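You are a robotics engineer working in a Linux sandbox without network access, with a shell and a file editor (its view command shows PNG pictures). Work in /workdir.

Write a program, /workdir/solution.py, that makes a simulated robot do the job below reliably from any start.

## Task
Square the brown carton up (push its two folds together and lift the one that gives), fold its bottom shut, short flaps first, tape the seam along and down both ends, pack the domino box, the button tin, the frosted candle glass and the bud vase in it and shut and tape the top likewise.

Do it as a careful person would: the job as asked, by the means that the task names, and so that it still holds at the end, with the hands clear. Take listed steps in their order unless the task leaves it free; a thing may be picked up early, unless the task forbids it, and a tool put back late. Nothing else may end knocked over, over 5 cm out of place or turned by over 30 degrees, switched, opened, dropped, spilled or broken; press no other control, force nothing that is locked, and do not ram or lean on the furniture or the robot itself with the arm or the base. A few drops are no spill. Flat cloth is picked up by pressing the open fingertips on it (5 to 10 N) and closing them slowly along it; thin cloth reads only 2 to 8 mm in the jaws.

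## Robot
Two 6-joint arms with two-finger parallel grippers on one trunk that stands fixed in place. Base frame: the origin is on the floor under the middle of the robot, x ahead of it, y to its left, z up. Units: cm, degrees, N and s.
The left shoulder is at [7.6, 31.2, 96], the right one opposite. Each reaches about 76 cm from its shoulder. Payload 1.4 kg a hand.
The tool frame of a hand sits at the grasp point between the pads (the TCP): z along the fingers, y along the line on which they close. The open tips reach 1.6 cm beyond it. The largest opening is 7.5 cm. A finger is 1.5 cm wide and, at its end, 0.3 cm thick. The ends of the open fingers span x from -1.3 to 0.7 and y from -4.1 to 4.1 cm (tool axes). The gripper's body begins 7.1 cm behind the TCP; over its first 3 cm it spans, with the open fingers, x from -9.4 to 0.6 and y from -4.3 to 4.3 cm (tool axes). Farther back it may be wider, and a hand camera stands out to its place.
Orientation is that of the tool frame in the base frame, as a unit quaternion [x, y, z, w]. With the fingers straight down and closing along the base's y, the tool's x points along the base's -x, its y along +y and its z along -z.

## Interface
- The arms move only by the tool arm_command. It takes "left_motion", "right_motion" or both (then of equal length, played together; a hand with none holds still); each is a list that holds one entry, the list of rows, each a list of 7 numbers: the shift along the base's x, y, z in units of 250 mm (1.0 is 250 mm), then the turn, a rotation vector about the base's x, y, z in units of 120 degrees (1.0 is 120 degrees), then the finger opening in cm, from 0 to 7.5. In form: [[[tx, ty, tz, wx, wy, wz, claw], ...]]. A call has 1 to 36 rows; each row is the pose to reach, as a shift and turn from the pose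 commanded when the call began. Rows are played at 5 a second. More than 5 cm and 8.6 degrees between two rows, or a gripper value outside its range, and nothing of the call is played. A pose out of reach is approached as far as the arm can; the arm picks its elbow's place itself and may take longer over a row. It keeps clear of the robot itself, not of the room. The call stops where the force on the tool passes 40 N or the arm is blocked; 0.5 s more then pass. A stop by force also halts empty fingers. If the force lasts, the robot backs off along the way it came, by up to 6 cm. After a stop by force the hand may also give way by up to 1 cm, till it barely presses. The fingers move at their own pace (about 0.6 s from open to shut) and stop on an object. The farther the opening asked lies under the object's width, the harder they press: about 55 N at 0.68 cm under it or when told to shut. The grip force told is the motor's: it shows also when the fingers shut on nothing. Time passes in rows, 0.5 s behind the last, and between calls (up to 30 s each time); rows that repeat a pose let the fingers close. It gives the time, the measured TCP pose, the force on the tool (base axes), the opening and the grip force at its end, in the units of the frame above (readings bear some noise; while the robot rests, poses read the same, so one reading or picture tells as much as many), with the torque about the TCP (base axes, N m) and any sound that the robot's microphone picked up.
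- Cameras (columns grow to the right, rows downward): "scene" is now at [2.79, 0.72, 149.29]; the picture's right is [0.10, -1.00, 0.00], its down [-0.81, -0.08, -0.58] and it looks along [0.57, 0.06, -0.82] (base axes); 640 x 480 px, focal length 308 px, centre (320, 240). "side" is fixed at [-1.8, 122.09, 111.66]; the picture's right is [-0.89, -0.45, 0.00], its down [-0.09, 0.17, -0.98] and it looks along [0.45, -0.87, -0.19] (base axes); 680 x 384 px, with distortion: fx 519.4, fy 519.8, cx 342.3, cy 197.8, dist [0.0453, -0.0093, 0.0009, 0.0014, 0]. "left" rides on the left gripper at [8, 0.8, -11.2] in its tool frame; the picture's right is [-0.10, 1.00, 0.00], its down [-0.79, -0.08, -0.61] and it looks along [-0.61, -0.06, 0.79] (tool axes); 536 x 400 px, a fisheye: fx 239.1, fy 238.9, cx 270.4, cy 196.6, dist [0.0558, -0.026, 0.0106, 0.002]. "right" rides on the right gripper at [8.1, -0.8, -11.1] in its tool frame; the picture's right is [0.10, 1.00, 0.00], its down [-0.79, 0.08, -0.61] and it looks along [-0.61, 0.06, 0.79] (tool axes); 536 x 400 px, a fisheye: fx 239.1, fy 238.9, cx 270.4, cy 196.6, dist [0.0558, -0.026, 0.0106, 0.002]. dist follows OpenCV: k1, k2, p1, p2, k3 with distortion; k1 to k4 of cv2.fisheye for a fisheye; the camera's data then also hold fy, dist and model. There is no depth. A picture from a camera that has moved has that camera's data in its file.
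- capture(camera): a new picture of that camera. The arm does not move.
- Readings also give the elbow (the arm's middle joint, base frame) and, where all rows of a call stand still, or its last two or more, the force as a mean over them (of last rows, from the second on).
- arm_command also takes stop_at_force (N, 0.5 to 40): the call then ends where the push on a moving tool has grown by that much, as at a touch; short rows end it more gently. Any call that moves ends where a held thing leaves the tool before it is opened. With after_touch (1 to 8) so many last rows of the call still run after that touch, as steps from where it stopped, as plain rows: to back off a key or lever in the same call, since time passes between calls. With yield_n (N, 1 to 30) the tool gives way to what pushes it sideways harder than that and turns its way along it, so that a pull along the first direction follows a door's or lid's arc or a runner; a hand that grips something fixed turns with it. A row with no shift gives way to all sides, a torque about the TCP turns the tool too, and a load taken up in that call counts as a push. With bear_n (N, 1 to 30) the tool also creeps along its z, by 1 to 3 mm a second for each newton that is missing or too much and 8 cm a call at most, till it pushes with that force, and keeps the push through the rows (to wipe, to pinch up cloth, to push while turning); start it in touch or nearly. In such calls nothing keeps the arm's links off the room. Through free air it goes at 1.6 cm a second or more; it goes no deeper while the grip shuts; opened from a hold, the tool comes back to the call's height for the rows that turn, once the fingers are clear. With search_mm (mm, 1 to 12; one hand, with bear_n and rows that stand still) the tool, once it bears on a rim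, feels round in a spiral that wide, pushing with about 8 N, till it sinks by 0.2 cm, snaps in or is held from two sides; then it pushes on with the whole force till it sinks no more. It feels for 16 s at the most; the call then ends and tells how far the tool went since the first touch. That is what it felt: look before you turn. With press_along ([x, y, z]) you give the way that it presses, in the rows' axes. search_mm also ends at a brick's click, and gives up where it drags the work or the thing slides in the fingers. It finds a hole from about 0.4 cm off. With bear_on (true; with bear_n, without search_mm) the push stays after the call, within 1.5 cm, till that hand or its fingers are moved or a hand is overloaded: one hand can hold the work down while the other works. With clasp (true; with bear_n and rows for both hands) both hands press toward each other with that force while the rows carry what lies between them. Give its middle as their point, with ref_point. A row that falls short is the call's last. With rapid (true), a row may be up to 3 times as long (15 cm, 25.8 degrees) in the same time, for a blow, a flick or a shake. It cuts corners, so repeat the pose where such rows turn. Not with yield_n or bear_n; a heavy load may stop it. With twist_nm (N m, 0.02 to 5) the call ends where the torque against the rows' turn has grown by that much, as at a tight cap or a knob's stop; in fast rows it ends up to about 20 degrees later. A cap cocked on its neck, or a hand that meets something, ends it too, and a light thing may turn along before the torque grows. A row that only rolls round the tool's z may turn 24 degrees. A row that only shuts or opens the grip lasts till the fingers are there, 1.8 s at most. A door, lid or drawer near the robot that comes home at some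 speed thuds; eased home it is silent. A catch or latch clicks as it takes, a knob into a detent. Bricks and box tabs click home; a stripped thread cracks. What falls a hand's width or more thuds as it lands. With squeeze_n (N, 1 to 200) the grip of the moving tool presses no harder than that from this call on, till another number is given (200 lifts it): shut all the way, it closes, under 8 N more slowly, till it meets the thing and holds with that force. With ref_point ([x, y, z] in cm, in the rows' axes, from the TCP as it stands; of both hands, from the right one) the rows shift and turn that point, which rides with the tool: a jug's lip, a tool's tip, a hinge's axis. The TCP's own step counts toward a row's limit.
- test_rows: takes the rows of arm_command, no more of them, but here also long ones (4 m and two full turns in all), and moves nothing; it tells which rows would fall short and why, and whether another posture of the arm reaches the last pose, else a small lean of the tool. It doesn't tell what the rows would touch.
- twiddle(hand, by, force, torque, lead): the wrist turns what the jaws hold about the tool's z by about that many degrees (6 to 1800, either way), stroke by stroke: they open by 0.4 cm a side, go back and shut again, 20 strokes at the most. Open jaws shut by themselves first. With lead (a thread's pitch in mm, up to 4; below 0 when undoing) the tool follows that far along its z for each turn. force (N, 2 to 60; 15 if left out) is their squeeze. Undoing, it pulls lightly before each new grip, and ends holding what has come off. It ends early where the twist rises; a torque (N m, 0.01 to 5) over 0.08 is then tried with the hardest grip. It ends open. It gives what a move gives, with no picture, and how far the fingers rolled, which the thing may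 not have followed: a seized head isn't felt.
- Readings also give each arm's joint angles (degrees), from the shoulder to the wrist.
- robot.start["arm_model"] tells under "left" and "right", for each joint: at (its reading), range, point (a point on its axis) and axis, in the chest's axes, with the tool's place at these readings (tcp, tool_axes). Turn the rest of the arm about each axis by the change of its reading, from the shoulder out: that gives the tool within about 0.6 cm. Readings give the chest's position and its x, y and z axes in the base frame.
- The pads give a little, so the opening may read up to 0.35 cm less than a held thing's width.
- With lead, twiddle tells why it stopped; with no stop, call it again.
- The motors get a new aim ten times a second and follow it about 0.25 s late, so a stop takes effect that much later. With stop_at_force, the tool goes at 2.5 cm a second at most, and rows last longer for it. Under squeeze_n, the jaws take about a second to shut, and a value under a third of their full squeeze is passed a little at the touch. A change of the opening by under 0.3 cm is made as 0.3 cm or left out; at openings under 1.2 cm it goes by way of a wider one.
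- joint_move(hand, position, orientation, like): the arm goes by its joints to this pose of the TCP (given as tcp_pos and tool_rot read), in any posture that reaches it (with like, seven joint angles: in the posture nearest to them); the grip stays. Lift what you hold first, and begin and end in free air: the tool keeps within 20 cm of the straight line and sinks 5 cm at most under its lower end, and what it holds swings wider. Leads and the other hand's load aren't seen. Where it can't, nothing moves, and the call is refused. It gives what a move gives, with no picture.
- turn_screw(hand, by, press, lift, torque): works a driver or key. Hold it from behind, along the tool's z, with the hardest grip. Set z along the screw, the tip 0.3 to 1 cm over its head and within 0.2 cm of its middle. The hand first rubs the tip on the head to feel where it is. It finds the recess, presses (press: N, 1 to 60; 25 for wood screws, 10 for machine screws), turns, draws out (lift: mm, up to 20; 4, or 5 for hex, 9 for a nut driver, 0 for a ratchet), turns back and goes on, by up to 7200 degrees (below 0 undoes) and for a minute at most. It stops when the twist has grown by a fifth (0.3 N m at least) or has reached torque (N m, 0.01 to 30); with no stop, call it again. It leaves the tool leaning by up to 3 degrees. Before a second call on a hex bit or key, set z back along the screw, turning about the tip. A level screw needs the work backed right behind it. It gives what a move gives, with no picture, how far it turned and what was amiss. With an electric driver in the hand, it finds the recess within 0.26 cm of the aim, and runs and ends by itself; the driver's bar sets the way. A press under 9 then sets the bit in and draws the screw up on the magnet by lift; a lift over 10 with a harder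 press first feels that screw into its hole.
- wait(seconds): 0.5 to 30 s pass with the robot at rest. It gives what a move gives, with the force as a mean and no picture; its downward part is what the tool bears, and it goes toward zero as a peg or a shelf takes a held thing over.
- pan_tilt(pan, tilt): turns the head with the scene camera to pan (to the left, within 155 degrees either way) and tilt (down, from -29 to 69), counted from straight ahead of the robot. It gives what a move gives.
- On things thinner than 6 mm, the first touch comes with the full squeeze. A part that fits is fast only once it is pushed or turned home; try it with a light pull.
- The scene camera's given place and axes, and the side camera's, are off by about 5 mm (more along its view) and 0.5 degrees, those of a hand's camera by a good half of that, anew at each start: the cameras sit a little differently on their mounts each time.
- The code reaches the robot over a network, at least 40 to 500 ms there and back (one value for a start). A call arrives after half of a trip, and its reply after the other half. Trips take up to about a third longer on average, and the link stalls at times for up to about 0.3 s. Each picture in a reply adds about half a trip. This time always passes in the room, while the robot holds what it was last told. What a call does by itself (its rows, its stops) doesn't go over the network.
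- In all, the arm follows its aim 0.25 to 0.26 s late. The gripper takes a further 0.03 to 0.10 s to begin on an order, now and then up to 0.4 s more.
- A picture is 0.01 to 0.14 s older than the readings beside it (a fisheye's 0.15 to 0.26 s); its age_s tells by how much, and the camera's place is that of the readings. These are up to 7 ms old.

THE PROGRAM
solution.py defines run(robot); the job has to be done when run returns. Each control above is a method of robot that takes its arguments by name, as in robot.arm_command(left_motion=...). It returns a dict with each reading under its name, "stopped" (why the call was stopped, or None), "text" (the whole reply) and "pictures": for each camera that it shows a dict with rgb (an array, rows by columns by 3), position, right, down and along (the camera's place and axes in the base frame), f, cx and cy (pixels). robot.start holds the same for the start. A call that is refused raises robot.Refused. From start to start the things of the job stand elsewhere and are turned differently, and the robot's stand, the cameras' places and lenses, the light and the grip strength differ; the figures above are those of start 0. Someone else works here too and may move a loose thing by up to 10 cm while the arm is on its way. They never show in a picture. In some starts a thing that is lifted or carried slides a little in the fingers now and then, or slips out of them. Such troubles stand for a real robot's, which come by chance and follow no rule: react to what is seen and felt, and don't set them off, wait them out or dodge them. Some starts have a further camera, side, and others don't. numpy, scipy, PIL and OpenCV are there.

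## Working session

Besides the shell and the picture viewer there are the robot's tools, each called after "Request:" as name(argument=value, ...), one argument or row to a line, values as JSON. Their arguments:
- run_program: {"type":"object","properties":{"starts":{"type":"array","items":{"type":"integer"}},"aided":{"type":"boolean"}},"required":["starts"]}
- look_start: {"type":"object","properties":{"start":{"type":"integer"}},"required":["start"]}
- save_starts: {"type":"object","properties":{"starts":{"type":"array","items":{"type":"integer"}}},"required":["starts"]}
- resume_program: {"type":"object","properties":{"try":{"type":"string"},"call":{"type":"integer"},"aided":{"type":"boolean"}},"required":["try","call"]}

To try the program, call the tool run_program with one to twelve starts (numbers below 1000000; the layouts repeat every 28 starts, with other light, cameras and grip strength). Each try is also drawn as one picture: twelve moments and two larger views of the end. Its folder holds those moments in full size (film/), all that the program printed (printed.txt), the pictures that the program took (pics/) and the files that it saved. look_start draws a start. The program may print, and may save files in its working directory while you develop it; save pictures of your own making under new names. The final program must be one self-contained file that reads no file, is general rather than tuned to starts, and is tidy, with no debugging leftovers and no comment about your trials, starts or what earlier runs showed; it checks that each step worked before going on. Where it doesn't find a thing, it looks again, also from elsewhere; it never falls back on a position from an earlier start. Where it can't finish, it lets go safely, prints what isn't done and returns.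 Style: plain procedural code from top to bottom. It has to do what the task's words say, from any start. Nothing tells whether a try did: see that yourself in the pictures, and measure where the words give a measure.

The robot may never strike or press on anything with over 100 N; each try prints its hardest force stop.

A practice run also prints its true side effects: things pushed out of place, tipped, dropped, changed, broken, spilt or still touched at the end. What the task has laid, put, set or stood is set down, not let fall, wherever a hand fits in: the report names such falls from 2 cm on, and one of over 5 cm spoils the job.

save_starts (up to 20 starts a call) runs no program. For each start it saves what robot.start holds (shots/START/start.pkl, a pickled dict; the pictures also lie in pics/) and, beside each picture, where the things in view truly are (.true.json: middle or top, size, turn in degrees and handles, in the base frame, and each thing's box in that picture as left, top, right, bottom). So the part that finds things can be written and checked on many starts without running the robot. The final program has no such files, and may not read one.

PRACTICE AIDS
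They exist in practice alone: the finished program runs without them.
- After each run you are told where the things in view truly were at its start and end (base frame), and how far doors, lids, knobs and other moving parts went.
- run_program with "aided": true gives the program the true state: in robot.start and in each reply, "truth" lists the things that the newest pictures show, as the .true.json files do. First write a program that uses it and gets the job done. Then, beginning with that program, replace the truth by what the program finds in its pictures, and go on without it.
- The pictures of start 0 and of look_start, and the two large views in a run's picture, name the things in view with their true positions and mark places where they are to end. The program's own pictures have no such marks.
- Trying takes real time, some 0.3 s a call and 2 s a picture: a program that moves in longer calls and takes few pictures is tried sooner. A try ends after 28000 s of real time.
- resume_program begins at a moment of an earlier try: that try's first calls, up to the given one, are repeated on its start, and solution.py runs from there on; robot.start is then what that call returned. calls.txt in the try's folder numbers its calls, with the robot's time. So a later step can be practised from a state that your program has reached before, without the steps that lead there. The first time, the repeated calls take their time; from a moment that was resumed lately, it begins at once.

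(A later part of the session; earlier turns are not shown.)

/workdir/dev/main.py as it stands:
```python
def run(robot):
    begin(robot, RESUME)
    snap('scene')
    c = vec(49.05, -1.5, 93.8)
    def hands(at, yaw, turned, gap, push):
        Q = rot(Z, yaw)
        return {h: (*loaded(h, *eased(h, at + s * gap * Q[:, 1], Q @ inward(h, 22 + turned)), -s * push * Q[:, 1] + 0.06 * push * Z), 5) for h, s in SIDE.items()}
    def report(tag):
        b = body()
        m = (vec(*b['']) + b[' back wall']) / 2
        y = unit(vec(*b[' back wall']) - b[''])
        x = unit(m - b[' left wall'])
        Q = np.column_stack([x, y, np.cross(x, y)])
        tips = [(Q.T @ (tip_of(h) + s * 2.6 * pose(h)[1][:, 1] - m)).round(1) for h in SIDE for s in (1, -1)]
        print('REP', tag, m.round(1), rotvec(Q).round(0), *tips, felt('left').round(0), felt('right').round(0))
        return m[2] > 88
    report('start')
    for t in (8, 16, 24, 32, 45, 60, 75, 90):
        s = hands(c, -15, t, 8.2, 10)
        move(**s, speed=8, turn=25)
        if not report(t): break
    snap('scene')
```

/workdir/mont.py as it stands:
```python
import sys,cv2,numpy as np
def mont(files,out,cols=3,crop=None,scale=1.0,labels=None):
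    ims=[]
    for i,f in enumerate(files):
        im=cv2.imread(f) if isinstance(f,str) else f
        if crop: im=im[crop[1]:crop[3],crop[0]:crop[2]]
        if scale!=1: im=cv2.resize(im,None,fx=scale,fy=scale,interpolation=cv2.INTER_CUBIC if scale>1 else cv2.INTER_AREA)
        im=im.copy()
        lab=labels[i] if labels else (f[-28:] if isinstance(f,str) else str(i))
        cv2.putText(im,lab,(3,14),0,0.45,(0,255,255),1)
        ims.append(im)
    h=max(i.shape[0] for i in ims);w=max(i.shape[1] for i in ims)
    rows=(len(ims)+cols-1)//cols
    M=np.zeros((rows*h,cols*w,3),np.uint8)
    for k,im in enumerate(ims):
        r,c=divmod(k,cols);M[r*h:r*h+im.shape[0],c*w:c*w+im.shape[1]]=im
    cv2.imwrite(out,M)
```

```bash
cd /workdir; cat dev/kin.py dev/mot.py dev/cam.py; cat mk.sh lg py
```

```text
import numpy as np, cv2
from scipy.spatial.transform import Rotation as Rot

X, Y, Z = np.eye(3)
SIDE = {'left': 1.0, 'right': -1.0}
DOWN = np.diag([-1.0, 1.0, -1.0])


def vec(*a):
    return np.array(a, float)


def unit(v):
    return np.asarray(v, float) / np.linalg.norm(v)


def rot(axis, deg):
    return cv2.Rodrigues(unit(axis) * np.radians(deg))[0]


def rotvec(R):
    return Rot.from_matrix(R).as_rotvec(degrees=True)


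def frame(z, x):
    """Tool axes with the fingers along z and the camera side as near to x as may be."""
    z = unit(z)
    x = unit(np.asarray(x, float) - z * np.dot(x, z))
    return np.column_stack([x, np.cross(z, x), z])


LOW = vec(-148, -88, 2, -88, 2, -118)
HIGH = vec(173, 118, 175, 88, 178, 118)


def joints_for(hand, p, R):
    """The six joint angles of a pose, and the degrees left to the nearest joint's end (below 0: out of reach)."""
    s = SIDE[hand]
    w = p - 16.63 * R[:, 2] - 4.4 * R[:, 0] - vec(6, 30 * s, 96)
    pan = np.degrees(np.arctan2(w[1], w[0]))
    A = rot(Z, -pan) @ R
    pitch = np.arctan2(A[0, 2], A[2, 2]) % (2 * np.pi)
    lean = np.degrees(np.arcsin(np.clip(A[1, 2], -1, 1)))
    u, v = np.hypot(w[0], w[1]) - 2 - 7.4 * np.sin(pitch), w[2] - 7.4 * np.cos(pitch)
    c = (u * u + v * v - 26.4 ** 2 - 25.224 ** 2) / (2 * 26.4 * 25.224)
    bend = np.arccos(np.clip(c, -1, 1))
    q2 = np.degrees(np.arctan2(u, v) - np.arctan2(25.224 * np.sin(bend), 26.4 + 25.224 * np.cos(bend)))
    q4 = np.degrees(bend) + 13.76
    B = (rot(Y, np.degrees(pitch)) @ rot(X, -lean)).T @ A
    roll = np.degrees(np.arctan2(B[1, 0], B[0, 0]))
    q = vec(-s * pan, q2, q4, np.degrees(pitch) - q2 - q4, 90 + s * lean, -s * roll)
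    room = min((q - LOW).min(), (HIGH - q).min(), np.degrees(bend) - 10 if c < 1 else -10 - 100 * (c - 1))
    return q, room


def chain(hand, q):
    """The tool's place and axes at these joint angles, with each joint's axis and a point on it."""
    s = SIDE[hand]
    p, R = vec(6, 30 * s, 96), np.eye(3)
    links = [(vec(0, 0, 0), -s * Z, 0), (vec(2, 0, 0), Y, 0), (vec(0, 0, 26.4), Y, 90), (vec(24.5, 0, 6), Y, 90),
             (vec(0, 0, -7.4), s * X, 90), (vec(0, 0, 0), s * Z, 0)]
    points, axes = [], []
    for (shift, axis, zero), angle in zip(links, q):
        p = p + R @ shift
        points.append(p)
        axes.append(R @ axis)
        R = R @ rot(axis, angle - zero)
    return p + R @ vec(-4.4, 0, -16.63), R @ DOWN, np.array(points), np.array(axes)


STIFF = vec(80, 80, 80, 10, 10, 10)


def loaded(hand, p, R, push, at=(0, 0, 1.3), twist=(0, 0, 0)):
    """The pose to ask for so that the soft arm rests at p, R while it pushes with this force at a point of the tool."""
    q = joints_for(hand, p, R)[0]
    _, _, points, axes = chain(hand, q)
    torque = np.cross(axes, (p + R @ np.asarray(at, float) - points) / 100) @ np.asarray(push, float) + axes @ np.asarray(twist, float)
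    return chain(hand, q + np.degrees(torque / STIFF))[:2]


def hand_balls(hand, p, R, opening=0.0):
    """Balls (x, y, z, radius) that fill the fingers, the hand, its camera and the forearm."""
    balls = []
    for z, back, half in ((1.3, -0.7, 0.2), (0.2, -1.8, 0.35), (-1.2, -3.0, 0.55), (-2.8, -4.4, 0.75), (-4.4, -6.0, 0.95), (-6.0, -8.3, 1.15)):
        for x in np.linspace(0.6 - half, back, int(2 - back / 1.3)):
            balls += [(x, s * (opening / 2 + half), z, half) for s in (1, -1)]
    balls += [(x, y, -8.0, 0.95) for x in np.linspace(-8.6, -0.2, 6) for y in np.linspace(-3.5, 3.5, 5)]
    balls += [(-4.4, 0, z, 3.0) for z in (-11, -13, -15, -17.5)] + [(-8.2, 0, -9.6, 1.5)]
    balls += [(x, 0.6 * SIDE[hand], -11.8, 0.6) for x in (0, 1.5, 3, 4.5, 6)] + [(8.4, 0.8 * SIDE[hand], -11.8, 1.7)]
    balls = np.array(balls)
    balls[:, :3] = p + balls[:, :3] @ R.T
    _, _, points, axes = chain(hand, joints_for(hand, p, R)[0])
    arm = [(*(points[4] + SIDE[hand] * d * axes[4]), 4.0) for d in (6.0, 8.0)]
    arm += [(*(points[3] + f * (points[2] - points[3])), 4.0) for f in np.linspace(0, 1, 7)]
    return np.vstack([balls, arm])


def gap_to_box(balls, middle, axes, half):
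    """The least distance from the balls to a box (below 0 inside it)."""
    d = np.abs((balls[:, :3] - middle) @ axes) - half
    return (np.linalg.norm(np.maximum(d, 0), axis=1) + np.minimum(d.max(1), 0) - balls[:, 3]).min()
import json, pickle
G = {}


def begin(robot, resume=None):
    G['robot'] = robot
    G['last'] = robot.start
    G['aim'] = {h: list(pose(h)) + [min(7.5, max(0.0, robot.start[h + '_gripper_width']))] for h in SIDE}
    G['n'] = 0
    G['truth'] = {}
    if resume:
        G['aim'] = {h: [np.array(a[0]), np.array(a[1]), a[2]] for h, a in resume['aim'].items()}
        G['n'] = resume['n']
        G['mem'] = resume.get('mem', {})
    note(robot.start)


def note(r):
    for t in r.get('truth') or []:
        G['truth'][t['name']] = t


def pose(hand):
    r = G['last']
    return vec(*r[hand + '_tcp_pos']), Rot.from_quat(r[hand + '_tool_rot']).as_matrix()


def force(hand):
    return vec(*G['last'][hand + '_force'])


def call(name, **kw):
    G['n'] += 1
    r = getattr(G['robot'], name)(**kw)
    note(r)
    if 'left_tcp_pos' in r:
        G['last'] = r
    return r


def keep():
    with open('rec.pkl', 'ab') as f:
        pickle.dump({'n': G['n'], 'aim': G['aim'], 'r': {k: v for k, v in G['last'].items() if k != 'pictures'}, 'truth': G['truth']}, f)
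    with open('state_%d.json' % G['n'], 'w') as f:
        json.dump({'aim': {h: [a[0].tolist(), a[1].tolist(), a[2]] for h, a in G['aim'].items()}, 'n': G['n'], 'mem': G.get('mem', {})}, f)


def show(tag='', hands=SIDE):
    r = G['last']
    s = '#%d %s t=%.1f' % (G['n'], tag, r['time'])
    for h in hands:
        p, R = pose(h)
        s += ' | %s p%s e%s r%s F%s g%.2f/%.0f' % (h[0].upper(), p.round(1), (p - G['aim'][h][0]).round(1), rotvec(R @ G['aim'][h][1].T).round(0), force(h).round(0), r[h + '_gripper_width'], r[h + '_gripper_force'])
    extra = [l for l in r['text'].split('\n') if not l.startswith(('left_', 'right_', 'time', 'chest', 'head', 'left joints', 'right joints', 'stop'))]
    print(s, (r['stopped'] or '')[:90], extra or '')


def move(left=None, right=None, speed=20.0, turn=40.0, **how):
    """Takes one or both hands through their waypoints (place, axes, opening), in step with each other."""
    ways = {h: (w if isinstance(w, list) else [w]) for h, w in (('left', left), ('right', right)) if w is not None}
    tracks = {h: [] for h in ways}
    at = {h: list(G['aim'][h]) for h in ways}
    for k in range(max(len(w) for w in ways.values())):
        to = {}
        for h, w in ways.items():
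            point = list(w[min(k, len(w) - 1)]) + [None, None]
            to[h] = [at[h][i] if point[i] is None else point[i] for i in range(3)]
            to[h][0] = np.asarray(to[h][0], float)
        spin = {h: rotvec(to[h][1] @ at[h][1].T) for h in ways}
        n = max(max(np.linalg.norm(to[h][0] - at[h][0]) * 5 / speed, np.linalg.norm(spin[h]) * 5 / turn, 1) for h in ways)
        n = int(np.ceil(n - 1e-6))
        for h in ways:
            for f in np.arange(1, n + 1) / n:
                tracks[h].append([at[h][0] + f * (to[h][0] - at[h][0]), Rot.from_rotvec(f * spin[h], degrees=True).as_matrix() @ at[h][1], to[h][2]])
        at = to
    count = len(next(iter(tracks.values())))
    for h in ways:
        for point in tracks[h]:
            q, room = joints_for(h, *point[:2])
            if room < 1:
                if G.get('warned') != G['n']: print('OUT OF REACH', h, round(room), q.round(0))
                G['warned'] = G['n']
                point[1] = reachable(h, *point[:2])
    for k in range(count - 1, -1, -1):
        before = {h: tracks[h][k - 1] if k else G['aim'][h] for h in ways}
        n = int(max(max(np.linalg.norm(tracks[h][k][0] - before[h][0]) / 4.9, np.linalg.norm(rotvec(tracks[h][k][1] @ before[h][1].T)) / 8.5) for h in ways)) + 1
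        for h in ways:
            p, R, g = tracks[h][k]
            spin = rotvec(R @ before[h][1].T)
            tracks[h][k:k] = [[before[h][0] + f * (p - before[h][0]), Rot.from_rotvec(f * spin, degrees=True).as_matrix() @ before[h][1], g] for f in np.arange(1, n) / n]
    count = len(next(iter(tracks.values())))
    for first in range(0, count, 36):
        rows = {}
        for h in ways:
            p0, R0, _ = G['aim'][h]
            rows[h + '_motion'] = [[[*map(float, (p - p0) / 25), *map(float, rotvec(R @ R0.T) / 120), float(g)] for p, R, g in tracks[h][first:first + 36]]]
        r = call('arm_command', **rows, **how)
        for h in ways:
            G['aim'][h] = list(tracks[h][first:first + 36][-1])
            if r['stopped'] or h + ' hand out of reach' in r['text']:
                G['aim'][h][:2] = pose(h)
        keep()
        show(hands=ways)
        if r['stopped']:
            break
    return r


def snap(camera):
    r = call('capture', camera=camera)
    keep()
    return r['pictures'][camera]


def tell(*names):
    for n in sorted(G['truth']):
        t = G['truth'][n]
        if any(k in n for k in names):
            print('   ', n.replace('brown carton', 'C'), *[('%s=%s' % (k[0], t[k])) for k in ('centre', 'top', 'yaw', 'tilt', 'now', 'axis') if k in t])


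np.set_printoptions(suppress=True, linewidth=200)
_out = open('log.txt', 'w')


def print(*a):
    _out.write(' '.join(str(x) for x in a) + '\n')
    _out.flush()


def cframe():
    t = G['truth']['brown carton']
    return vec(*t['centre'][:2], 74), rot(Z, t['yaw'] + 90)


def angles():
    T = {t['name']: t for t in G['last'].get('truth') or []}
    f = lambda n: '%.0f' % T['brown carton ' + n]['now'] if 'brown carton ' + n in T else '-'
    w = [('%.1f' % (T[n]['now'] if 'back' not in n else 180 - T[n]['now'])) for n in T if 'wall' in n][:1]
    c = T.get('brown carton')
    i = T.get('brown carton inside')
    print('      wall', *w, 'bot FBLR', *[f(s + ' bottom flap') for s in ('front', 'back', 'left', 'right')], 'top', *[f(s + ' top flap') for s in ('front', 'back', 'left', 'right')],
          'C', *([c['centre'], c['yaw'], c['tilt']] if c else []), 'I', *([i['top'], i['yaw']] if i else []))


def felt(hand, at=(0, 0, 1.3)):
    """The force with which the hand pushes, from how far its joints stand off their aim."""
    p, R = pose(hand)
    q = joints_for(hand, p, R)[0]
    _, _, points, axes = chain(hand, q)
    torque = STIFF * np.radians(joints_for(hand, *G['aim'][hand][:2])[0] - q)
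    J = np.cross(axes, (p + R @ np.asarray(at, float) - points) / 100)
    w = vec(1, 1, 1, 4, 6, 6)
    F = np.linalg.lstsq(J * w[:, None], torque * w, rcond=None)[0]
    G['resid'] = torque - J @ F
    return F


def wall():
    for t in G['last'].get('truth') or []:
        if 'wall' in t['name']:
            return 180 - t['now'] if 'back' in t['name'] else t['now']


def true_things(skip=()):
    out = {}
    for n, t in G['truth'].items():
        if 'size' in t and 'carton' not in n and n not in skip:
            out[n] = (vec(*t['centre']), rot(Z, t['yaw']), vec(*t['size']) / 2)
    return out


def check(hand, p, R, g=0.0, skip=()):
    b = hand_balls(hand, p, R, g)
    gaps = {n: gap_to_box(b, *box) for n, box in true_things(skip).items()}
    n = min(gaps, key=gaps.get)
    room = joints_for(hand, p, R)[1]
    body = (np.maximum(b[:, 0] - 16.5, b[:, 2] - 91.5) - b[:, 3]).min()
    if gaps[n] < 1 or room < 3 or body < 0:
        print('CHECK', hand, n, round(gaps[n], 1), 'room', round(room), 'body', round(body, 1))


def swing(hand, p, R, g=None, start=None):
    """Waypoints that take the hand to a pose by turning all joints evenly."""
    q0 = joints_for(hand, *(start or G['aim'][hand])[:2])[0]
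    q1 = joints_for(hand, p, R)[0]
    n = int(np.abs(q1 - q0).max() / 12) + 1
    return [(*chain(hand, q0 + f * (q1 - q0))[:2], g) for f in np.arange(1, n + 1) / n]


def look_pose(hand, target, eye):
    """The pose with most room to spare in which the hand's camera is at eye and sees target above its fingers."""
    sight = unit(vec(-0.3, 0, 0.95))
    own = frame(sight, X)
    poses = []
    for roll in range(0, 360, 15):
        d = unit(np.asarray(target, float) - eye)
        R = rot(d, roll) @ frame(d, Z + 0.01 * X) @ own.T
        p = eye - R @ vec(8, 0.8 * SIDE[hand], -11.2)
        low = hand_balls(hand, p, R, 7.5)
        poses.append((min(joints_for(hand, p, R)[1], 25) + min((low[:, 2] - low[:, 3]).min() - 84, 0) * 5, roll, p, R))
    return max(poses, key=lambda e: e[0])[2:]


def either(hand, p, z, x):
    """Of the two rolls that close the fingers along the same line, the one with more room in the joints."""
    return max((frame(z, x), frame(z, -np.asarray(x, float))), key=lambda R: joints_for(hand, p, R)[1])


def parts(*names):
    T = {t['name']: t for t in G['last'].get('truth') or []}
    print('      ', *['%s %s' % (n.replace('brown carton', '').strip() or 'C', t['centre']) for n, t in T.items() if 'centre' in t and any(k in n for k in names)])


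def reachable(hand, p, R, margin=2.0):
    """The tool's axes, turned as little as is needed for the arm to reach p."""
    for _ in range(40):
        if joints_for(hand, p, R)[1] >= margin:
            break
        R = max((rot(a, d) @ R for a in (X, Y, Z) for d in (-1.5, 1.5)), key=lambda Q: joints_for(hand, p, Q)[1])
    return R


def project(pic, pts):
    """Pixels at which a picture shows these points."""
    d = np.asarray(pts, float) - pic['position']
    x, y, z = d @ np.asarray(pic['right']), d @ np.asarray(pic['down']), d @ np.asarray(pic['along'])
    if pic.get('model') == 'fisheye':
        r = np.hypot(x, y) + 1e-9
        a = np.arctan2(r, z)
        k = pic['dist']
        s = a * (1 + k[0] * a ** 2 + k[1] * a ** 4 + k[2] * a ** 6 + k[3] * a ** 8) / r
    else:
        s = 1 / np.maximum(z, 1e-3)
    return np.stack([pic['cx'] + pic['f'] * x * s, pic['cy'] + pic.get('fy', pic['f']) * y * s], -1)


def rays(pic, px):
    px = np.asarray(px, float)
    x, y = (px[..., 0] - pic['cx']) / pic['f'], (px[..., 1] - pic['cy']) / pic.get('fy', pic['f'])
    z = np.ones_like(x)
    if pic.get('model') == 'fisheye':
        r = np.hypot(x, y) + 1e-9
        a, k = r.copy(), pic['dist']
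        for _ in range(8):
            a = r / (1 + k[0] * a ** 2 + k[1] * a ** 4 + k[2] * a ** 6 + k[3] * a ** 8)
        x, y, z = x * np.sin(a) / r, y * np.sin(a) / r, np.cos(a)
    d = x[..., None] * pic['right'] + y[..., None] * pic['down'] + z[..., None] * pic['along']
    return d / np.linalg.norm(d, axis=-1, keepdims=True)


def on_level(pic, px, z):
    d = rays(pic, px)
    return pic['position'] + d * ((z - pic['position'][2]) / d[..., 2])[..., None]


def plane_view(pic, origin, u, v, us, vs, image=None):
    """The picture laid on a plane: columns run along u, rows along v."""
    pts = np.asarray(origin, float) + us[None, :, None] * np.asarray(u, float) + vs[:, None, None] * np.asarray(v, float)
    px = project(pic, pts).astype(np.float32)
    return cv2.remap(pic['rgb'] if image is None else image, px[..., 0], px[..., 1], cv2.INTER_LINEAR)
#!/bin/bash
# usage: mk.sh main.py [run_dir call]
cat dev/kin.py dev/mot.py $EXTRA > solution.py
if [ -n "$2" ]; then echo "RESUME = $(cat runs/$2*/state_$3.json)" >> solution.py; else echo "RESUME = None" >> solution.py; fi
cat $1 >> solution.py
#!/bin/bash
# lg [n]: compact tail of the last log
tail -n ${1:-40} $(bash /workdir/last.sh)/log.txt | sed -e 's/ \+/ /g' -e 's/\[ /[/g' -e 's/\. / /g' -e 's/\.\]/]/g' -e 's/ \]/]/g' | cut -c1-${2:-200}
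#!/bin/bash
cd /workdir; PYTHONPATH=$PYTHONPATH:/workdir exec python "$@"
```

```bash
cd /workdir; cat dev/st1.py dev/st2.py dev/st3.py dev/st4.py dev/gun0.py; cat dev/main.py
```

```text
def tipped(R, tip):
    return tip - 1.5 * R[:, 2]


def panels(c, B, up=(0, 0, 0, 0), low=(0, 0, 0, 0)):
    """Boxes of the walls and flaps of a square carton; flaps in the order +x, -x, +y, -y."""
    out = {}
    for k, (n, far, half, hinge) in enumerate(((X, 11.17, 7.5, 4.7), (-X, 11.17, 7.5, 4.7), (Y, 7.67, 11, 5.1), (-Y, 7.67, 11, 5.1))):
        along = np.cross(Z, n)
        out['wall%d' % k] = (c + B @ n * far, B @ np.column_stack([n, along, Z]), vec(0.18, half, hinge))
        for name, s, angles in (('up', 1, up), ('low', -1, low)):
            if angles[k] is None:
                continue
            a = np.radians(angles[k])
            d = s * np.cos(a) * Z - np.sin(a) * n
            out[name + str(k)] = (c + B @ (n * far + s * hinge * Z + 3.75 * d), B @ np.column_stack([np.cross(along, d), along, d]), vec(0.18, half - 0.35, 3.75))
    return out


def clear(hand, p, R, g, boxes, skip=()):
    b = hand_balls(hand, p, R, g)
    gaps = {n: gap_to_box(b, *box) for n, box in boxes.items() if n not in skip}
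    gaps['table'] = (b[:, 2] - b[:, 3]).min() - 74
    gaps['body'] = (np.maximum(b[:, 0] - 16.5, b[:, 2] - 91.5) - b[:, 3]).min() + 1
    gaps['room'] = joints_for(hand, p, R)[1] / 5
    n = min(gaps, key=gaps.get)
    return round(gaps[n], 1), n


def square():
    c, A = cframe()
    W = lambda x, y, z: c + A @ vec(x, y, z)
    g = 0.7
    RL = A @ rot(X, -28) @ DOWN
    RR = A @ rot(X, 28) @ DOWN
    TL = lambda y, z: tipped(RL, W(0, y, z))
    TR = lambda y, z: tipped(RR, W(0, y - 0.44 * g, z + 0.23 * g))
    move(left=[(TL(12.4, 16), RL, 0), (TL(12.4, 2), RL, 0)], right=[(TR(-27.4, 16), RR, g), (TR(-27.4, 2), RR, g)])
    move(left=(TL(12.4, -1), RL, 0), right=(TR(-27.4, -1), RR, g), speed=3)
    pl, pr = pose('left')[0] - 1.4 * A[:, 1], pose('right')[0] + 1.4 * A[:, 1]
    steps = ((14, 4, 4, 0), (14, 4, 0, 2.5), (24, 3, 0, 2.5))
    move(left=[(*loaded('left', pl, RL, A @ vec(0, -F, -dl)), 0) for F, dl, dr, lift in steps],
         right=[(*loaded('right', pr + lift * Z, RR, A @ vec(0, F, -dr)), g) for F, dl, dr, lift in steps], speed=5)
    angles()
    shift = lambda a: -A[:, 1] * np.interp(a, (20, 80), (0, 9))
    arc = lambda a: W(0, -11 - 15 * np.cos(np.radians(a)), 15 * np.sin(np.radians(a))) + shift(a)
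    off = pr - arc(2)
    for pairs in (((20, 16), (30, 10), (42, 7)), ((55, 6), (70, 5), (80, 5))):
        move(left=[(*loaded('left', pl + shift(a), RL, -(F + 3) * A[:, 1] - 2 * Z), 0) for a, F in pairs], right=[(*loaded('right', arc(a) + off, RR, F * unit(W(0, 11, 0) + shift(a) - arc(a))), g) for a, F in pairs], speed=8)
        angles()
        print('span', np.linalg.norm(pose('left')[0] - pose('right')[0]).round(1), np.linalg.norm(pl - pr).round(1))
    move(right=[(*loaded('right', arc(88) + off, RR, A @ vec(0, 3, -12)), g)], speed=8); angles()
    pl = pose('left')[0]
    move(left=[(pl + A @ vec(0, 2, 1), RL, 0), (pl + A @ vec(0, 4, 12), RL, 0), (pl + A @ vec(-6, 12, 20), RL, 0)], speed=12); angles()
    for seg in (((96, 3, 18), (106, 2, 16), (118, 1, 10), (130, 1, 7), (138, 0, 6)),):
        move(right=[(*loaded('right', arc(a) + off, RR, A @ vec(0, H, -N)), g) for a, H, N in seg], speed=6); angles()
    snap('scene')
    move(right=[(arc(a) + off + 0.5 * Z, RR, g) for a in (120, 105, 90, 75)], speed=8); angles()
    move(right=(arc(60) + off + 6 * Z, RR, g)); angles()


def lying():
    c, A = cframe()
    return c + 7.85 * Z, np.column_stack([A[:, 1], -Z, -A[:, 0]])


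def inward(hand, e, i=55):
    return frame(rot(Y, e) @ rot(Z, -SIDE[hand] * i) @ X, -SIDE[hand] * Y)


def eased(hand, tip, R, margin=5):
    """The nearest pose with its fingertips at tip that leaves the wrist joints some room."""
    for _ in range(4):
        q = joints_for(hand, tipped(R, tip), R)[0]
        q[3:] = np.clip(q[3:], LOW[3:] + margin, HIGH[3:] - margin)
        R = chain(hand, q)[1]
    return tipped(R, tip), R


def body():
    """Middle and axes of the tube from the truth of its walls."""
    T = {t['name']: t for t in G['last'].get('truth') or []}
    return {k: T['brown carton' + k]['centre'] for k in ('', ' back wall', ' left wall', ' right wall') if 'brown carton' + k in T}


def tilt(c, yaw, land, to=None, g=3.0, F=10, lead=2.0):
    A = rot(Z, yaw)
    to = c if to is None else to
    def hands(mid, turned, gap, push):
        out = {}
        for h, s in SIDE.items():
            tip = mid + A @ rot(Y, turned) @ vec(-lead, s * gap, 0)
            out[h] = (*loaded(h, *eased(h, tip, A @ inward(h, 22 + turned)), -s * push * A[:, 1] + 0.08 * push * Z), g)
        return out
    def go(steps, **how):
        move(**{h: [s[h] for s in steps] for h in SIDE}, **how)
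    high = hands(c + 12 * Z, 0, 16, 0)
    for h in SIDE:
        for w in swing(h, *high[h]): check(h, *w[:2], g)
        check(h, *hands(c, 0, 14.5, 0)[h])
    move(**{h: swing(h, *high[h]) for h in SIDE})
    go([hands(c, 0, 14.5, 0)], speed=12)
    go([hands(c, 0, 11.6, 0), hands(c, 0, 11.6, F)], speed=4); print(body())
    top = vec(*c[:2], 90)
    end = vec(*to[:2], 90)
    go([hands(top, 0, 11.6, F)], speed=8); print(body())
    go([hands(end, 0, 11.6, F)], speed=8); print('shifted', body())
    for t in (5, 10, 20, 45, 70, 90):
        go([hands(end, t, 11.6, F)], speed=8, turn=25); print(t, body())
    go([hands(vec(*to[:2], land + 1.5), 90, 11.6, F)], speed=8)
    go([hands(vec(*to[:2], land - 0.8), 90, 11.6, F)], speed=3); print(body())
    go([hands(vec(*to[:2], land - 0.5), 90, 11.6, 0), hands(vec(*to[:2], land), 90, 15, 0)], speed=4); print(body())


def flap_grip(A, hinge, e, s=5.0, lean=45):
    d = A @ rot(Y, e) @ X
    return hinge - s * d, frame(d * np.cos(np.radians(lean)) + A[:, 1] * np.sin(np.radians(lean)), d)


def stand(hinge, yaw, to, to_yaw, depth=17.7, hand='right'):
    A, B = rot(Z, yaw), rot(Z, to_yaw)
    e = 42
    p, R = flap_grip(A, hinge, e)
    n = A @ rot(Y, e) @ Z
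    low = lambda x, z: hinge + A @ vec(x, 0, z) - 1.6 * R[:, 2] + 3.75 * n
    for w in (low(-10.5, 6), low(-10.5, -2), p): check(hand, w, R, 7.5)
    move(**{hand: swing(hand, low(-10.5, 6), R, 7.5)})
    move(**{hand: [(low(-10, -2), R, 7.5), (low(-6.5, -1.8), R, 7.5), (p + 0.8 * Z, R, 7.5)]}, speed=7); angles()
    move(**{hand: [(None, None, 0)] * 5}, squeeze_n=30); angles()
    end = vec(*to, 74 + depth) + 7.5 * B[:, 0]
    move(**{hand: [(*flap_grip(A, hinge + 5 * Z, 65), 0), (*flap_grip(B, end + B @ vec(-8, 0, 6.5), 90), 0), (*flap_grip(B, end + B @ vec(-1, 0, 3.5), 95), 0)]}, speed=8, turn=30); angles()
    move(**{hand: [(*flap_grip(B, end + B @ vec(-1, 0, 1.0), 95), 0), (*flap_grip(B, end + B @ vec(0, 0, -1), 95), 0)]}, speed=4); angles()


def standing():
    b = body()
    mid = (vec(*b['']) + b[' back wall']) / 2
    return mid, rot(Z, G['truth']['brown carton']['yaw'] + 90)


def poke(hinge, out, a, lean, s=5.0, push=0.0, hand='left', g=6.0):
    """Pose with the shut fingertips on a flap's outer face, the flap being folded in by a degrees."""
    a = np.radians(a)
    d, n = -out * np.sin(a) + Z * np.cos(a), out * np.cos(a) + Z * np.sin(a)
    R = frame(-out * np.sin(np.radians(lean)) - Z * np.cos(np.radians(lean)), out)
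    return (*loaded(hand, tipped(R, hinge + s * d + 0.5 * n), R, -push * n), g)


def cam_pose(hand, hinge, A, inw, up, lean, pitch, push=0.0, along=0.0):
    out = SIDE[hand] * A[:, 1]
    d = A @ rot(Y, pitch) @ X
    R = frame(d * np.cos(np.radians(lean)) - out * np.sin(np.radians(lean)), out)
    a = np.arctan2(inw, up)
    return (*loaded(hand, tipped(R, hinge - inw * out + up * Z + along * A[:, 0]), R, -push * (out * np.cos(a) + Z * np.sin(a))), 0)


def pinch_pose(hinge, out, a, pitch=60, s=5.0, along=0.0):
    """Pose of a hand that pinches a flap folded in by a degrees; the hand leans along the hinge toward the robot."""
    a = np.radians(a)
    d = -out * np.sin(a) + Z * np.cos(a)
    t = np.cross(Z, out)
    t = t * np.sign(t[0])
    z = t * np.cos(np.radians(pitch)) - d * np.sin(np.radians(pitch))
    return hinge + s * d + along * t, frame(z, -t - 0.01 * d)


def wrist():
    r = G['last']
    print('      M', r['left_moment'], r['right_moment'])


def tip_pose(hand, tip, R, push=(0, 0, 0), g=0.0):
    R = reachable(hand, tipped(R, tip), R, 4)
    return (*loaded(hand, tipped(R, tip), R, push), g)


def leaning(toward, lean, x=None):
    """Tool axes with the fingers down, leaning by lean degrees so that they point toward this side; camera behind."""
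    return frame(toward * np.sin(np.radians(lean)) - Z * np.cos(np.radians(lean)), -toward if x is None else x)


def flap_point(hinge, out, a, s=5.5):
    a = np.radians(a)
    d, n = -out * np.sin(a) + Z * np.cos(a), out * np.cos(a) + Z * np.sin(a)
    return hinge + s * d + 0.5 * n, n


def press(hand, mid, A, out, tip, lean, push, g):
    """Pose with the fingertips at tip (outward, along the hinge, up; from the box's middle), pushing (inward, down)."""
    out = A @ out
    p = mid + tip[0] * out + tip[1] * np.cross(Z, out) + tip[2] * Z
    return tip_pose(hand, p, leaning(-out, lean), -push[0] * out - push[1] * Z, g)


def on_flap(hand, mid, A, out, a, lean, F, g, s=5.5, along=0.0, drag=2.0):
    far, high = (11.2, 4.7) if abs(out[1]) > 0.5 else (7.7, 5.1)
    c, n = np.cos(np.radians(a)), np.sin(np.radians(a))
    return press(hand, mid, A, out, (far - s * n + 0.5 * c, along, high + s * c + 0.5 * n), lean, (F * c, F * n), g)


def steer(mid, A, to, B, F=5):
    def hands(mid, A, gap, z, F):
        return {h: press(h, mid, A, s * Y, (gap, 0, z), 45, (F, 0), 6) for h, s in SIDE.items()}
    def go(steps, **how):
        move(**{h: [s[h] for s in steps] for h in SIDE}, **how)
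    go([hands(mid, A, 15, 9, 0), hands(mid, A, 14, 1, 0)])
    spin = rotvec(B @ A.T)[2]
    go([hands(mid, A, 11.7, 1, 0), hands(mid, A, 11.7, 1, F)] + [hands(mid + f * (to - mid), rot(Z, f * spin) @ A, 11.7, 1, F) for f in np.linspace(0, 1, 5)[1:]], speed=6, turn=20); angles()
    go([hands(to, B, 14, 1, 0), hands(to, B, 15, 12, 0)], speed=10); angles()


def tip_of(hand):
    p, R = pose(hand)
    return p + 1.5 * R[:, 2]


def fold(hand, mid, A, out, steps, rest=3.5):
    other = 'left' if hand == 'right' else 'right'
    far, high = (11.2, 4.7) if abs(out[1]) > 0.5 else (7.7, 5.1)
    back = lambda F, gap=0.5, z=rest: press(other, mid, A, -out, (far + gap, 0, z), 45, (F, 0), 6)
    move(**{hand: [press(hand, mid, A, out, (far + 6, 0, 16), 25, (0, 0), 4), press(hand, mid, A, out, (far + 5, 0, 10.5), 20, (0, 0), 4)], other: [back(0, 4.5, 16), back(0, 3)]})
    for inward, up, lean, H, V in steps:
        move(**{hand: press(hand, mid, A, out, (far - inward, 0, high + up), lean, (H, V), 4), other: back(max(1.5, H - 2))}, speed=5)
        d = tip_of(hand) - mid
        print('   to', inward, up, 'at', (far - d @ A @ out).round(1), (d[2] - high).round(1), 'back', ((mid - tip_of(other)) @ A @ out - far).round(1), felt(hand).round(1)); angles()
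    move(**{hand: [on_flap(hand, mid, A, out, 50, 45, 0, 4), press(hand, mid, A, out, (far + 2, 0, 16), 45, (0, 0), 4)], other: [back(0, 3), back(0, 4.5, 16)]}, speed=12); angles()


def steer_long(mid, A, to, B, F=5, z=1):
    def hands(mid, A, gap, z, F):
        return {h: press(h, mid, A, s * X, (gap, 0, z), 45, (F, 0), 7) for h, s in SIDE.items()}
    def go(steps, **how):
        move(**{h: [s[h] for s in steps] for h in SIDE}, **how)
    go([hands(mid, A, 12, 12, 0), hands(mid, A, 11, z, 0)])
    spin = rotvec(B @ A.T)[2]
    go([hands(mid, A, 8.2, z, 0), hands(mid, A, 8.2, z, F)] + [hands(mid + f * (to - mid), rot(Z, f * spin) @ A, 8.2, z, F) for f in np.linspace(0, 1, 5)[1:]], speed=6, turn=20); angles()
    go([hands(to, B, 11, z, 0), hands(to, B, 12, 14, 0)], speed=10); angles()


def tip_over(mid, A, to):
    """Clasps the long walls and turns the carton on to its far end."""
    yaw = rotvec(A)[2] - 90
    c = mid - 0.8 * Z
    def hands(at, yaw, turned, gap, push):
        Q = rot(Z, yaw)
        return {h: (*loaded(h, *eased(h, at + s * gap * Q[:, 1], Q @ inward(h, 22 + turned)), -s * push * Q[:, 1] + 0.06 * push * Z), 5) for h, s in SIDE.items()}
    def go(steps, **how):
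        move(**{h: [s[h] for s in steps] for h in SIDE}, **how)
        print(body())
    high = hands(c + 12 * Z, yaw, 0, 13, 0)
    move(**{h: swing(h, *high[h]) for h in SIDE})
    go([hands(c + 0.5 * Z, yaw, 0, 11, 0)], speed=12)
    go([hands(c + 0.5 * Z, yaw, 0, 8.2, 0), hands(c + 0.5 * Z, yaw, 0, 8.2, 10)], speed=4)
    go([hands(c + 8 * Z, yaw, 0, 8.2, 10)], speed=8)
    go([hands(vec(*to, 95), 0, 45, 8.2, 10)], speed=8, turn=25)
    go([hands(vec(*to, 91), 0, 90, 8.2, 10)], speed=8, turn=25)
    snap('scene')
    go([hands(vec(*to, 84.3), 0, 90, 8.2, 10)], speed=4)
    go([hands(vec(*to, 84.8), 0, 90, 8.2, 0), hands(vec(*to, 86), 0, 90, 11, 0)], speed=4)
    go([hands(vec(*to, 99), 0, 70, 16, 0)])


def upright(hinge, yaw, to, to_yaw):
    """Pinches the upper short flap of the carton that stands on its end and sets the carton on its bottom."""
    A = rot(Z, yaw)
    p, R = flap_grip(A, hinge, 8)
    back = -7 * R[:, 2]
    move(right=swing('right', p + back + 6 * Z, R, 7.5))
    move(right=[(p + back + 0.5 * Z, R, 7.5), (p + 0.5 * Z, R, 7.5)], speed=8); angles()
    move(right=[(None, None, 0)] * 5, squeeze_n=30); angles()
    B = rot(Z, to_yaw - 90)
    end = vec(*to, 74 + 10.05) + 11.17 * B[:, 0]
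    half = rot(Z, (yaw + to_yaw - 90) / 2)
    move(right=(*flap_grip(A, hinge + 5 * Z, 20), 0), speed=8, turn=30); print(body())
    move(right=(*flap_grip(half, (hinge + end) / 2 + 10 * Z, 60), 0), speed=8, turn=30); print(body())
    snap('scene')
    move(right=(*flap_grip(B, end + 6 * Z, 95), 0), speed=8, turn=30); print(body())
    move(right=(*flap_grip(B, end - 0.7 * Z, 92), 0), speed=4); print(body()); angles()
    move(right=[(None, None, 4)] * 3)
    p, R, _ = G['aim']['right']
    move(right=(p + 8 * Z, R, 4), speed=10)
GRIP = vec(-5.3, -1.72, -0.7)
ROLLER = vec(14.1, -5.1, 0)
BACK = rot(Y, -10) @ DOWN @ rot(Z, 180)


def gun_pose(roller, a, theta):
    t = np.radians(theta)
    u = -np.cos(t) * a - np.sin(t) * Z
    v = -np.sin(t) * a + np.cos(t) * Z
    B = np.column_stack([u, v, np.cross(u, v)])
    return roller + B @ (GRIP - ROLLER), B @ BACK


def roller_now():
    p, R = pose('right')
    return p + R @ BACK.T @ (ROLLER - GRIP)


def settle(hand, p, R, g, n=2, speed=6):
    ap, aR = G['aim'][hand][:2]
    for _ in range(n):
        mp, mR = pose(hand)
        ap, aR = ap + 0.9 * (p - mp), Rot.from_rotvec(0.9 * rotvec(R @ mR.T), degrees=True).as_matrix() @ aR
        move(**{hand: (ap, aR, g)}, speed=speed)


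def turn_gun():
    t = G['truth']['red tape gun']
    B = rot(Z, t['yaw'])
    p = vec(*t['centre']) + B @ vec(-8.5, -1.72, -0.7)
    move(right=[(p + 12 * Z, B @ DOWN, 6), (p + 2 * Z, B @ DOWN, 6)])
    move(right=(p - 0.3 * Z, B @ DOWN, 6), speed=4)
    move(right=[(None, None, 0)] * 3)
    p2 = p + vec(1, -8, 0)
    R2 = rot(Z, 48) @ DOWN
    move(right=[(p + 4 * Z, None, 0), (p2 + 4 * Z, R2, 0), (p2 + 0.3 * Z, R2, 0)], speed=8, turn=30)
    move(right=[(None, None, 6)] * 3)
    move(right=(p2 + 12 * Z, R2, 6))
    tell('gun')


def take_gun():
    t = G['truth']['red tape gun']
    B = rot(Z, t['yaw'])
    p = vec(*t['centre']) + B @ GRIP
    move(right=[(p + 12 * Z, rot(Z, -90) @ B @ DOWN, 6), (p + 12 * Z, B @ BACK, 6), (p + 2 * Z, B @ BACK, 6)])
    settle('right', p + 1.5 * Z, B @ BACK, 6, 1)
    ap, aR, _ = G['aim']['right']
    move(right=(ap - 1.7 * Z, aR, 6), speed=3)
    move(right=[(None, None, 0)] * 4)
    tell('gun')
    move(right=(G['aim']['right'][0] + 14 * Z, None, 0), speed=8)
    tell('gun')


WEIGHT = 5.5
COM = BACK.T @ (vec(3.0, -0.5, 0) - GRIP)
AT = BACK.T @ (ROLLER - GRIP)


def gun_aim(roller, a, theta, push=(0, 0, 0)):
    p, R = gun_pose(roller, a, theta)
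    up = WEIGHT * Z
    return (*loaded('right', p, R, vec(*push) + up, AT, np.cross(R @ (COM - AT) / 100, up)), 0)


def taper(mid, A):
    a = A[:, 1]
    S = lambda along, up: mid + along * a + up * Z
    bias = vec(*G.setdefault('mem', {}).get('bias', (0, 0, 0)))
    def go(*steps, speed=5, **how):
        move(right=[gun_aim(S(l, u) + bias, a, th, H * a - V * Z) for l, u, th, H, V in steps], speed=speed, turn=20, **how)
        l, u, th, H, V = steps[-1]
        err = S(l, u) - roller_now()
        bias[:] += 0.7 * A[:, 0] * (err @ A[:, 0])
        G['mem']['bias'] = bias.tolist()
        B = A.T @ pose('right')[1] @ BACK.T
        print('   roller', (A.T @ (roller_now() - mid)).round(1), 'theta', round(np.degrees(np.arctan2(-B[2, 0], -B[1, 0]))), 'lean', round(np.degrees(np.arcsin(B[2, 2]))), 'yaw', round(np.degrees(np.arcsin(B[1, 2])))); angles()
    return go
def run(robot):
    begin(robot, RESUME)
    snap('scene')
    c = vec(49.05, -1.5, 93.8)
    def hands(at, yaw, turned, gap, push):
        Q = rot(Z, yaw)
        return {h: (*loaded(h, *eased(h, at + s * gap * Q[:, 1], Q @ inward(h, 22 + turned)), -s * push * Q[:, 1] + 0.06 * push * Z), 5) for h, s in SIDE.items()}
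    def report(tag):
        b = body()
        m = (vec(*b['']) + b[' back wall']) / 2
        y = unit(vec(*b[' back wall']) - b[''])
        x = unit(m - b[' left wall'])
        Q = np.column_stack([x, y, np.cross(x, y)])
        tips = [(Q.T @ (tip_of(h) + s * 2.6 * pose(h)[1][:, 1] - m)).round(1) for h in SIDE for s in (1, -1)]
        print('REP', tag, m.round(1), rotvec(Q).round(0), *tips, felt('left').round(0), felt('right').round(0))
        return m[2] > 88
    report('start')
    for t in (8, 16, 24, 32, 45, 60, 75, 90):
        s = hands(c, -15, t, 8.2, 10)
        move(**s, speed=8, turn=25)
        if not report(t): break
    snap('scene')
```

```bash
cd /workdir; sed -n '/^RESUME/,$p' runs/070_start30/solution.py | cut -c1-220 | tail -n +2; echo ------; sed -n '/^RESUME/,$p' runs/075_start30/solution.py | cut -c1-220 | tail -n +2; cat tl.py
```

```text
def run(robot):
    begin(robot, RESUME)
    snap('scene')
    mid, A = standing()
    a = A[:, 1]
    bias = np.zeros(3)
    def go(l, u, th, H, V, free='lu', speed=5):
        r = move(right=gun_aim(mid + A @ (vec(0, l, u) + bias), a, th, H * a - V * Z), speed=speed, turn=20)
        at = A.T @ (roller_now() - mid)
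        bias[:] += 0.6 * np.clip(vec(0, l, u) - at, -2, 2) * vec(0.7, 'l' in free, 'u' in free)
        B = A.T @ pose('right')[1] @ BACK.T
        print('ROLL', np.round((l, u, th, H, V), 1), '->', at.round(1), 'th', round(np.degrees(np.arctan2(-B[2, 0], -B[1, 0]))), 'b', bias.round(1), [t for t in r['text'].split('\n') if 'heard' in t or 'reach' in t])
        return at
    go(-15, 0.5, 84, 0, 0, '')
    go(-14, 0, 84, 0, 0, '')
    at = go(-12.6, 0, 84, 8, 0, '')
    u = 0
    while at[2] < 2.2 and u < 8:
        u += 1
        at = go(-12.6, u, 84, 8, 0, '')
    at = go(-12.6, u - 0.5, 84, 2, 0, '')
    while at[2] < 6.0 and u < 12:
        u += 0.8
        at = go(-12.6, u, 83, 2, 0, '')
    for _ in range(5):
        if go(-10, 6.9, 80, 0, 1, 'l')[1] > -10.3: break
    go(-9.6, 6.7, 76, 0, 6, 'l')
    go(-9.3, 6.7, 74, 0, 11, 'l')
    go(-2, 6.7, 70, 0, 11, 'l')
    snap('scene')
    hold = lambda l, z, F, g: press('left', mid, A, Y, (l, 0, z), 45, (0, F), g)
    aside = lambda z, F: press('left', mid, A, X, (5.5, -2, z), 45, (0, F), 6)
    move(left=[hold(5, 6, 0, 3.5), hold(7, 9, 0, 3.5)], speed=8); angles()
    p, R, g = G['aim']['left']
    move(left=[(p + 12 * A[:, 0], R, 6), press('left', mid, A, X, (13, 0, 10), 45, (0, 0), 6)])
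    move(left=[aside(8, 0), aside(6, 0), aside(6, 24)], speed=6); angles()
    go(4, 6.7, 52, 0, 11, 'l')
    go(9.5, 6.7, 42, 0, 10, 'l')
    go(10.6, 6.7, 40, 0, 6, 'l')
    for _ in range(5):
        if go(12.8, 6.7, 40, 0, 3, 'l')[1] > 12.5: break
    for _ in range(5):
        if go(12.8, 3.4, 38, 0, 0, 'u')[2] < 4.0: break
    go(12.6, 3.2, 38, -8, 0, 'u')
    for u in (1.5, 0, 0, 0):
        if go(12.6, u, 38, -8, 0, 'u')[2] < 0.6: break
    for th in (46, 52):
        go(12.6, 0.3, th, -7, 0, '')
    bias[:] = 0
    go(16, 2, 50, 0, 0, '')
    go(18, 12, 60, 0, 0, '')
    q = pose('left')
    move(left=[(q[0], q[1], 6), (q[0] + vec(0, 6, 8), q[1], 6)], speed=8)
    move(right=(G['aim']['right'][0] + vec(10, -25, 0), None, 0), speed=10)
    snap('scene'); angles()
------
def run(robot):
    begin(robot, RESUME)
    snap('scene')
    mid, A = standing()
    p, R = vec(50.7, -49.3, 75.6), rot(Z, 48) @ BACK
    up = WEIGHT * Z
    held = lambda z: (*loaded('right', p + z * Z, R, up, COM), 0)
    move(right=swing('right', *held(14)), speed=15, turn=35)
    move(right=held(3), speed=10)
    move(right=[held(0.5), (p, R, 0)], speed=3)
    move(right=[(None, None, 6)] * 3)
    move(right=(p + 14 * Z, R, 6))
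    snap('scene'); tell('gun')
    tip_over(mid, A, (50, -3))
    snap('scene'); angles()
import json,glob,cv2,numpy as np,pickle
exec(open('/workdir/dev/kin.py').read());exec(open('/workdir/dev/cam.py').read())
from mont import mont
np.set_printoptions(suppress=True,linewidth=200,precision=2)
def load(f):
    p=json.load(open(f[:-4]+'.json'))
    p={k:(np.array(v) if isinstance(v,list) else v) for k,v in p.items()}
    p['rgb']=cv2.imread(f)[...,::-1].copy();return p
def pics(run,cam=''):
    return sorted(glob.glob(f'/workdir/runs/{run}*/pics/*{cam}.png'),key=lambda f:int(f.split('/')[-1].split('_')[0]))
def bgr(a): return np.ascontiguousarray(a[...,::-1])
def gam(a,g=0.6): return (255*(a/255.)**g).astype(np.uint8)
def pin(p,target,fov=30,n=400,up=Z):
    a=unit(np.asarray(target,float)-p['position']);u=unit(np.cross(a,up));v=np.cross(a,u)
    s=np.linspace(-1,1,n)*np.tan(np.radians(fov/2))
    return plane_view(p,p['position']+a,u,v,s,s)
def rec(run):
    f=open(glob.glob(f'/workdir/runs/{run}*/rec.pkl')[0],'rb');o=[]
    while 1:
        try:o.append(pickle.load(f))
        except EOFError: return o
def trace(run,a=0,b=999,names=('left wall',)):
    for e in rec(run):
        if a<=e['n']<=b:
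            r=e['r'];T=e['truth'];c=T.get('brown carton',{})
            print(e['n'],r['time'],'L',r['left_tcp_pos'],r['left_force'],'R',r['right_tcp_pos'],r['right_force'],[T.get('brown carton '+n,{}).get('now') for n in names],c.get('centre'),c.get('yaw'),c.get('tilt'))
def truth(s):
    T={}
    for f in glob.glob(f'/workdir/shots/{s}/pics/*.true.json'):
        t=json.load(open(f))
        for e in (t if isinstance(t,list) else t['things']): T[e['name']]=e
    return T
```

```bash
cd /workdir; ls runs/075_start30 runs/075_start30/film runs/075_start30/pics | head -80; cat mont.py vw.py zv.py last.sh; grep -n REP runs/077_start30/log.txt | cut -c1-250
```

```text
runs/075_start30:
calls.txt
film
film.png
log.txt
pics
printed.txt
rec.pkl
solution.py
state_164.json
state_165.json
state_166.json
state_167.json
state_168.json
state_169.json
state_170.json
state_171.json
state_172.json
state_173.json
state_174.json
state_175.json
state_176.json
state_177.json
state_178.json
state_179.json
state_180.json
state_181.json
state_182.json

runs/075_start30/film:
00_249s.png
01_262s.png
02_277s.png
03_277s.png
04_280s.png
05_280s.png
06_296s.png
07_298s.png
08_313s.png
09_313s.png
10_319s.png
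11_319s.png

runs/075_start30/pics:
209_scene.json
209_scene.png
210_scene.json
210_scene.png
218_scene.json
218_scene.png
225_scene.json
225_scene.png
229_scene.json
229_scene.png
import sys,cv2,numpy as np
def mont(files,out,cols=3,crop=None,scale=1.0,labels=None):
    ims=[]
    for i,f in enumerate(files):
        im=cv2.imread(f) if isinstance(f,str) else f
        if crop: im=im[crop[1]:crop[3],crop[0]:crop[2]]
        if scale!=1: im=cv2.resize(im,None,fx=scale,fy=scale,interpolation=cv2.INTER_CUBIC if scale>1 else cv2.INTER_AREA)
        im=im.copy()
        lab=labels[i] if labels else (f[-28:] if isinstance(f,str) else str(i))
        cv2.putText(im,lab,(3,14),0,0.45,(0,255,255),1)
        ims.append(im)
    h=max(i.shape[0] for i in ims);w=max(i.shape[1] for i in ims)
    rows=(len(ims)+cols-1)//cols
    M=np.zeros((rows*h,cols*w,3),np.uint8)
    for k,im in enumerate(ims):
        r,c=divmod(k,cols);M[r*h:r*h+im.shape[0],c*w:c*w+im.shape[1]]=im
    cv2.imwrite(out,M)
import sys,subprocess
from tl import *
# vw.py N [cols] [cam]: the last N pictures of the last run
r=subprocess.check_output(['bash','/workdir/last.sh']).decode().strip().split('/')[-1][:3]
n=int(sys.argv[1]);cols=int(sys.argv[2]) if len(sys.argv)>2 else 2;cam=sys.argv[3] if len(sys.argv)>3 else ''
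fs=pics(r,cam)[-n:]
mont([bgr(gam(load(f)['rgb'],0.7)) for f in fs],'v/a.png',cols,labels=[f.split('/')[-1] for f in fs])
import sys,subprocess
from tl import *
# zv.py N cam x y z fov [cols]: the last N pictures of a camera, zoomed on a point
r=subprocess.check_output(['bash','/workdir/last.sh']).decode().strip().split('/')[-1][:3]
n=int(sys.argv[1]);cam=sys.argv[2];t=[float(v) for v in sys.argv[3:6]];fov=float(sys.argv[6]);cols=int(sys.argv[7]) if len(sys.argv)>7 else 4
fs=pics(r,cam)[-n:]
mont([bgr(gam(pin(load(f),t,fov,300),0.7)) for f in fs],'v/a.png',cols,labels=[f.split('/')[-1] for f in fs])
ls -d /workdir/runs/* | sort | tail -1
1:REP start [49.2 -1.6 93.2] [ -0.  -0. -14.] [-1.   8.2 -1.8] [0.9 8.2 3. ] [ 0.5 -8.   2.9] [-1.4 -7.9 -1.9] [-3. -9. -0.] [3. 9. 0.]
3:REP 8 [49.  -1.8 92.1] [  2.   8. -12.] [-1.1  8.1 -1.7] [1.  8.1 3.1] [-0.2 -8.   3.8] [-2.1 -7.9 -1.1] [-2. -9.  1.] [ 3. 11.  0.]
5:REP 16 [47.  -1.2 86.6] [  0.   0. -14.] [0.3 8.1 4.6] [3.4 8.1 8.7] [ 3.1 -7.8  8.9] [ 0.1 -7.8  4.7] [-2. -9. -0.] [2. 8. 1.]
```

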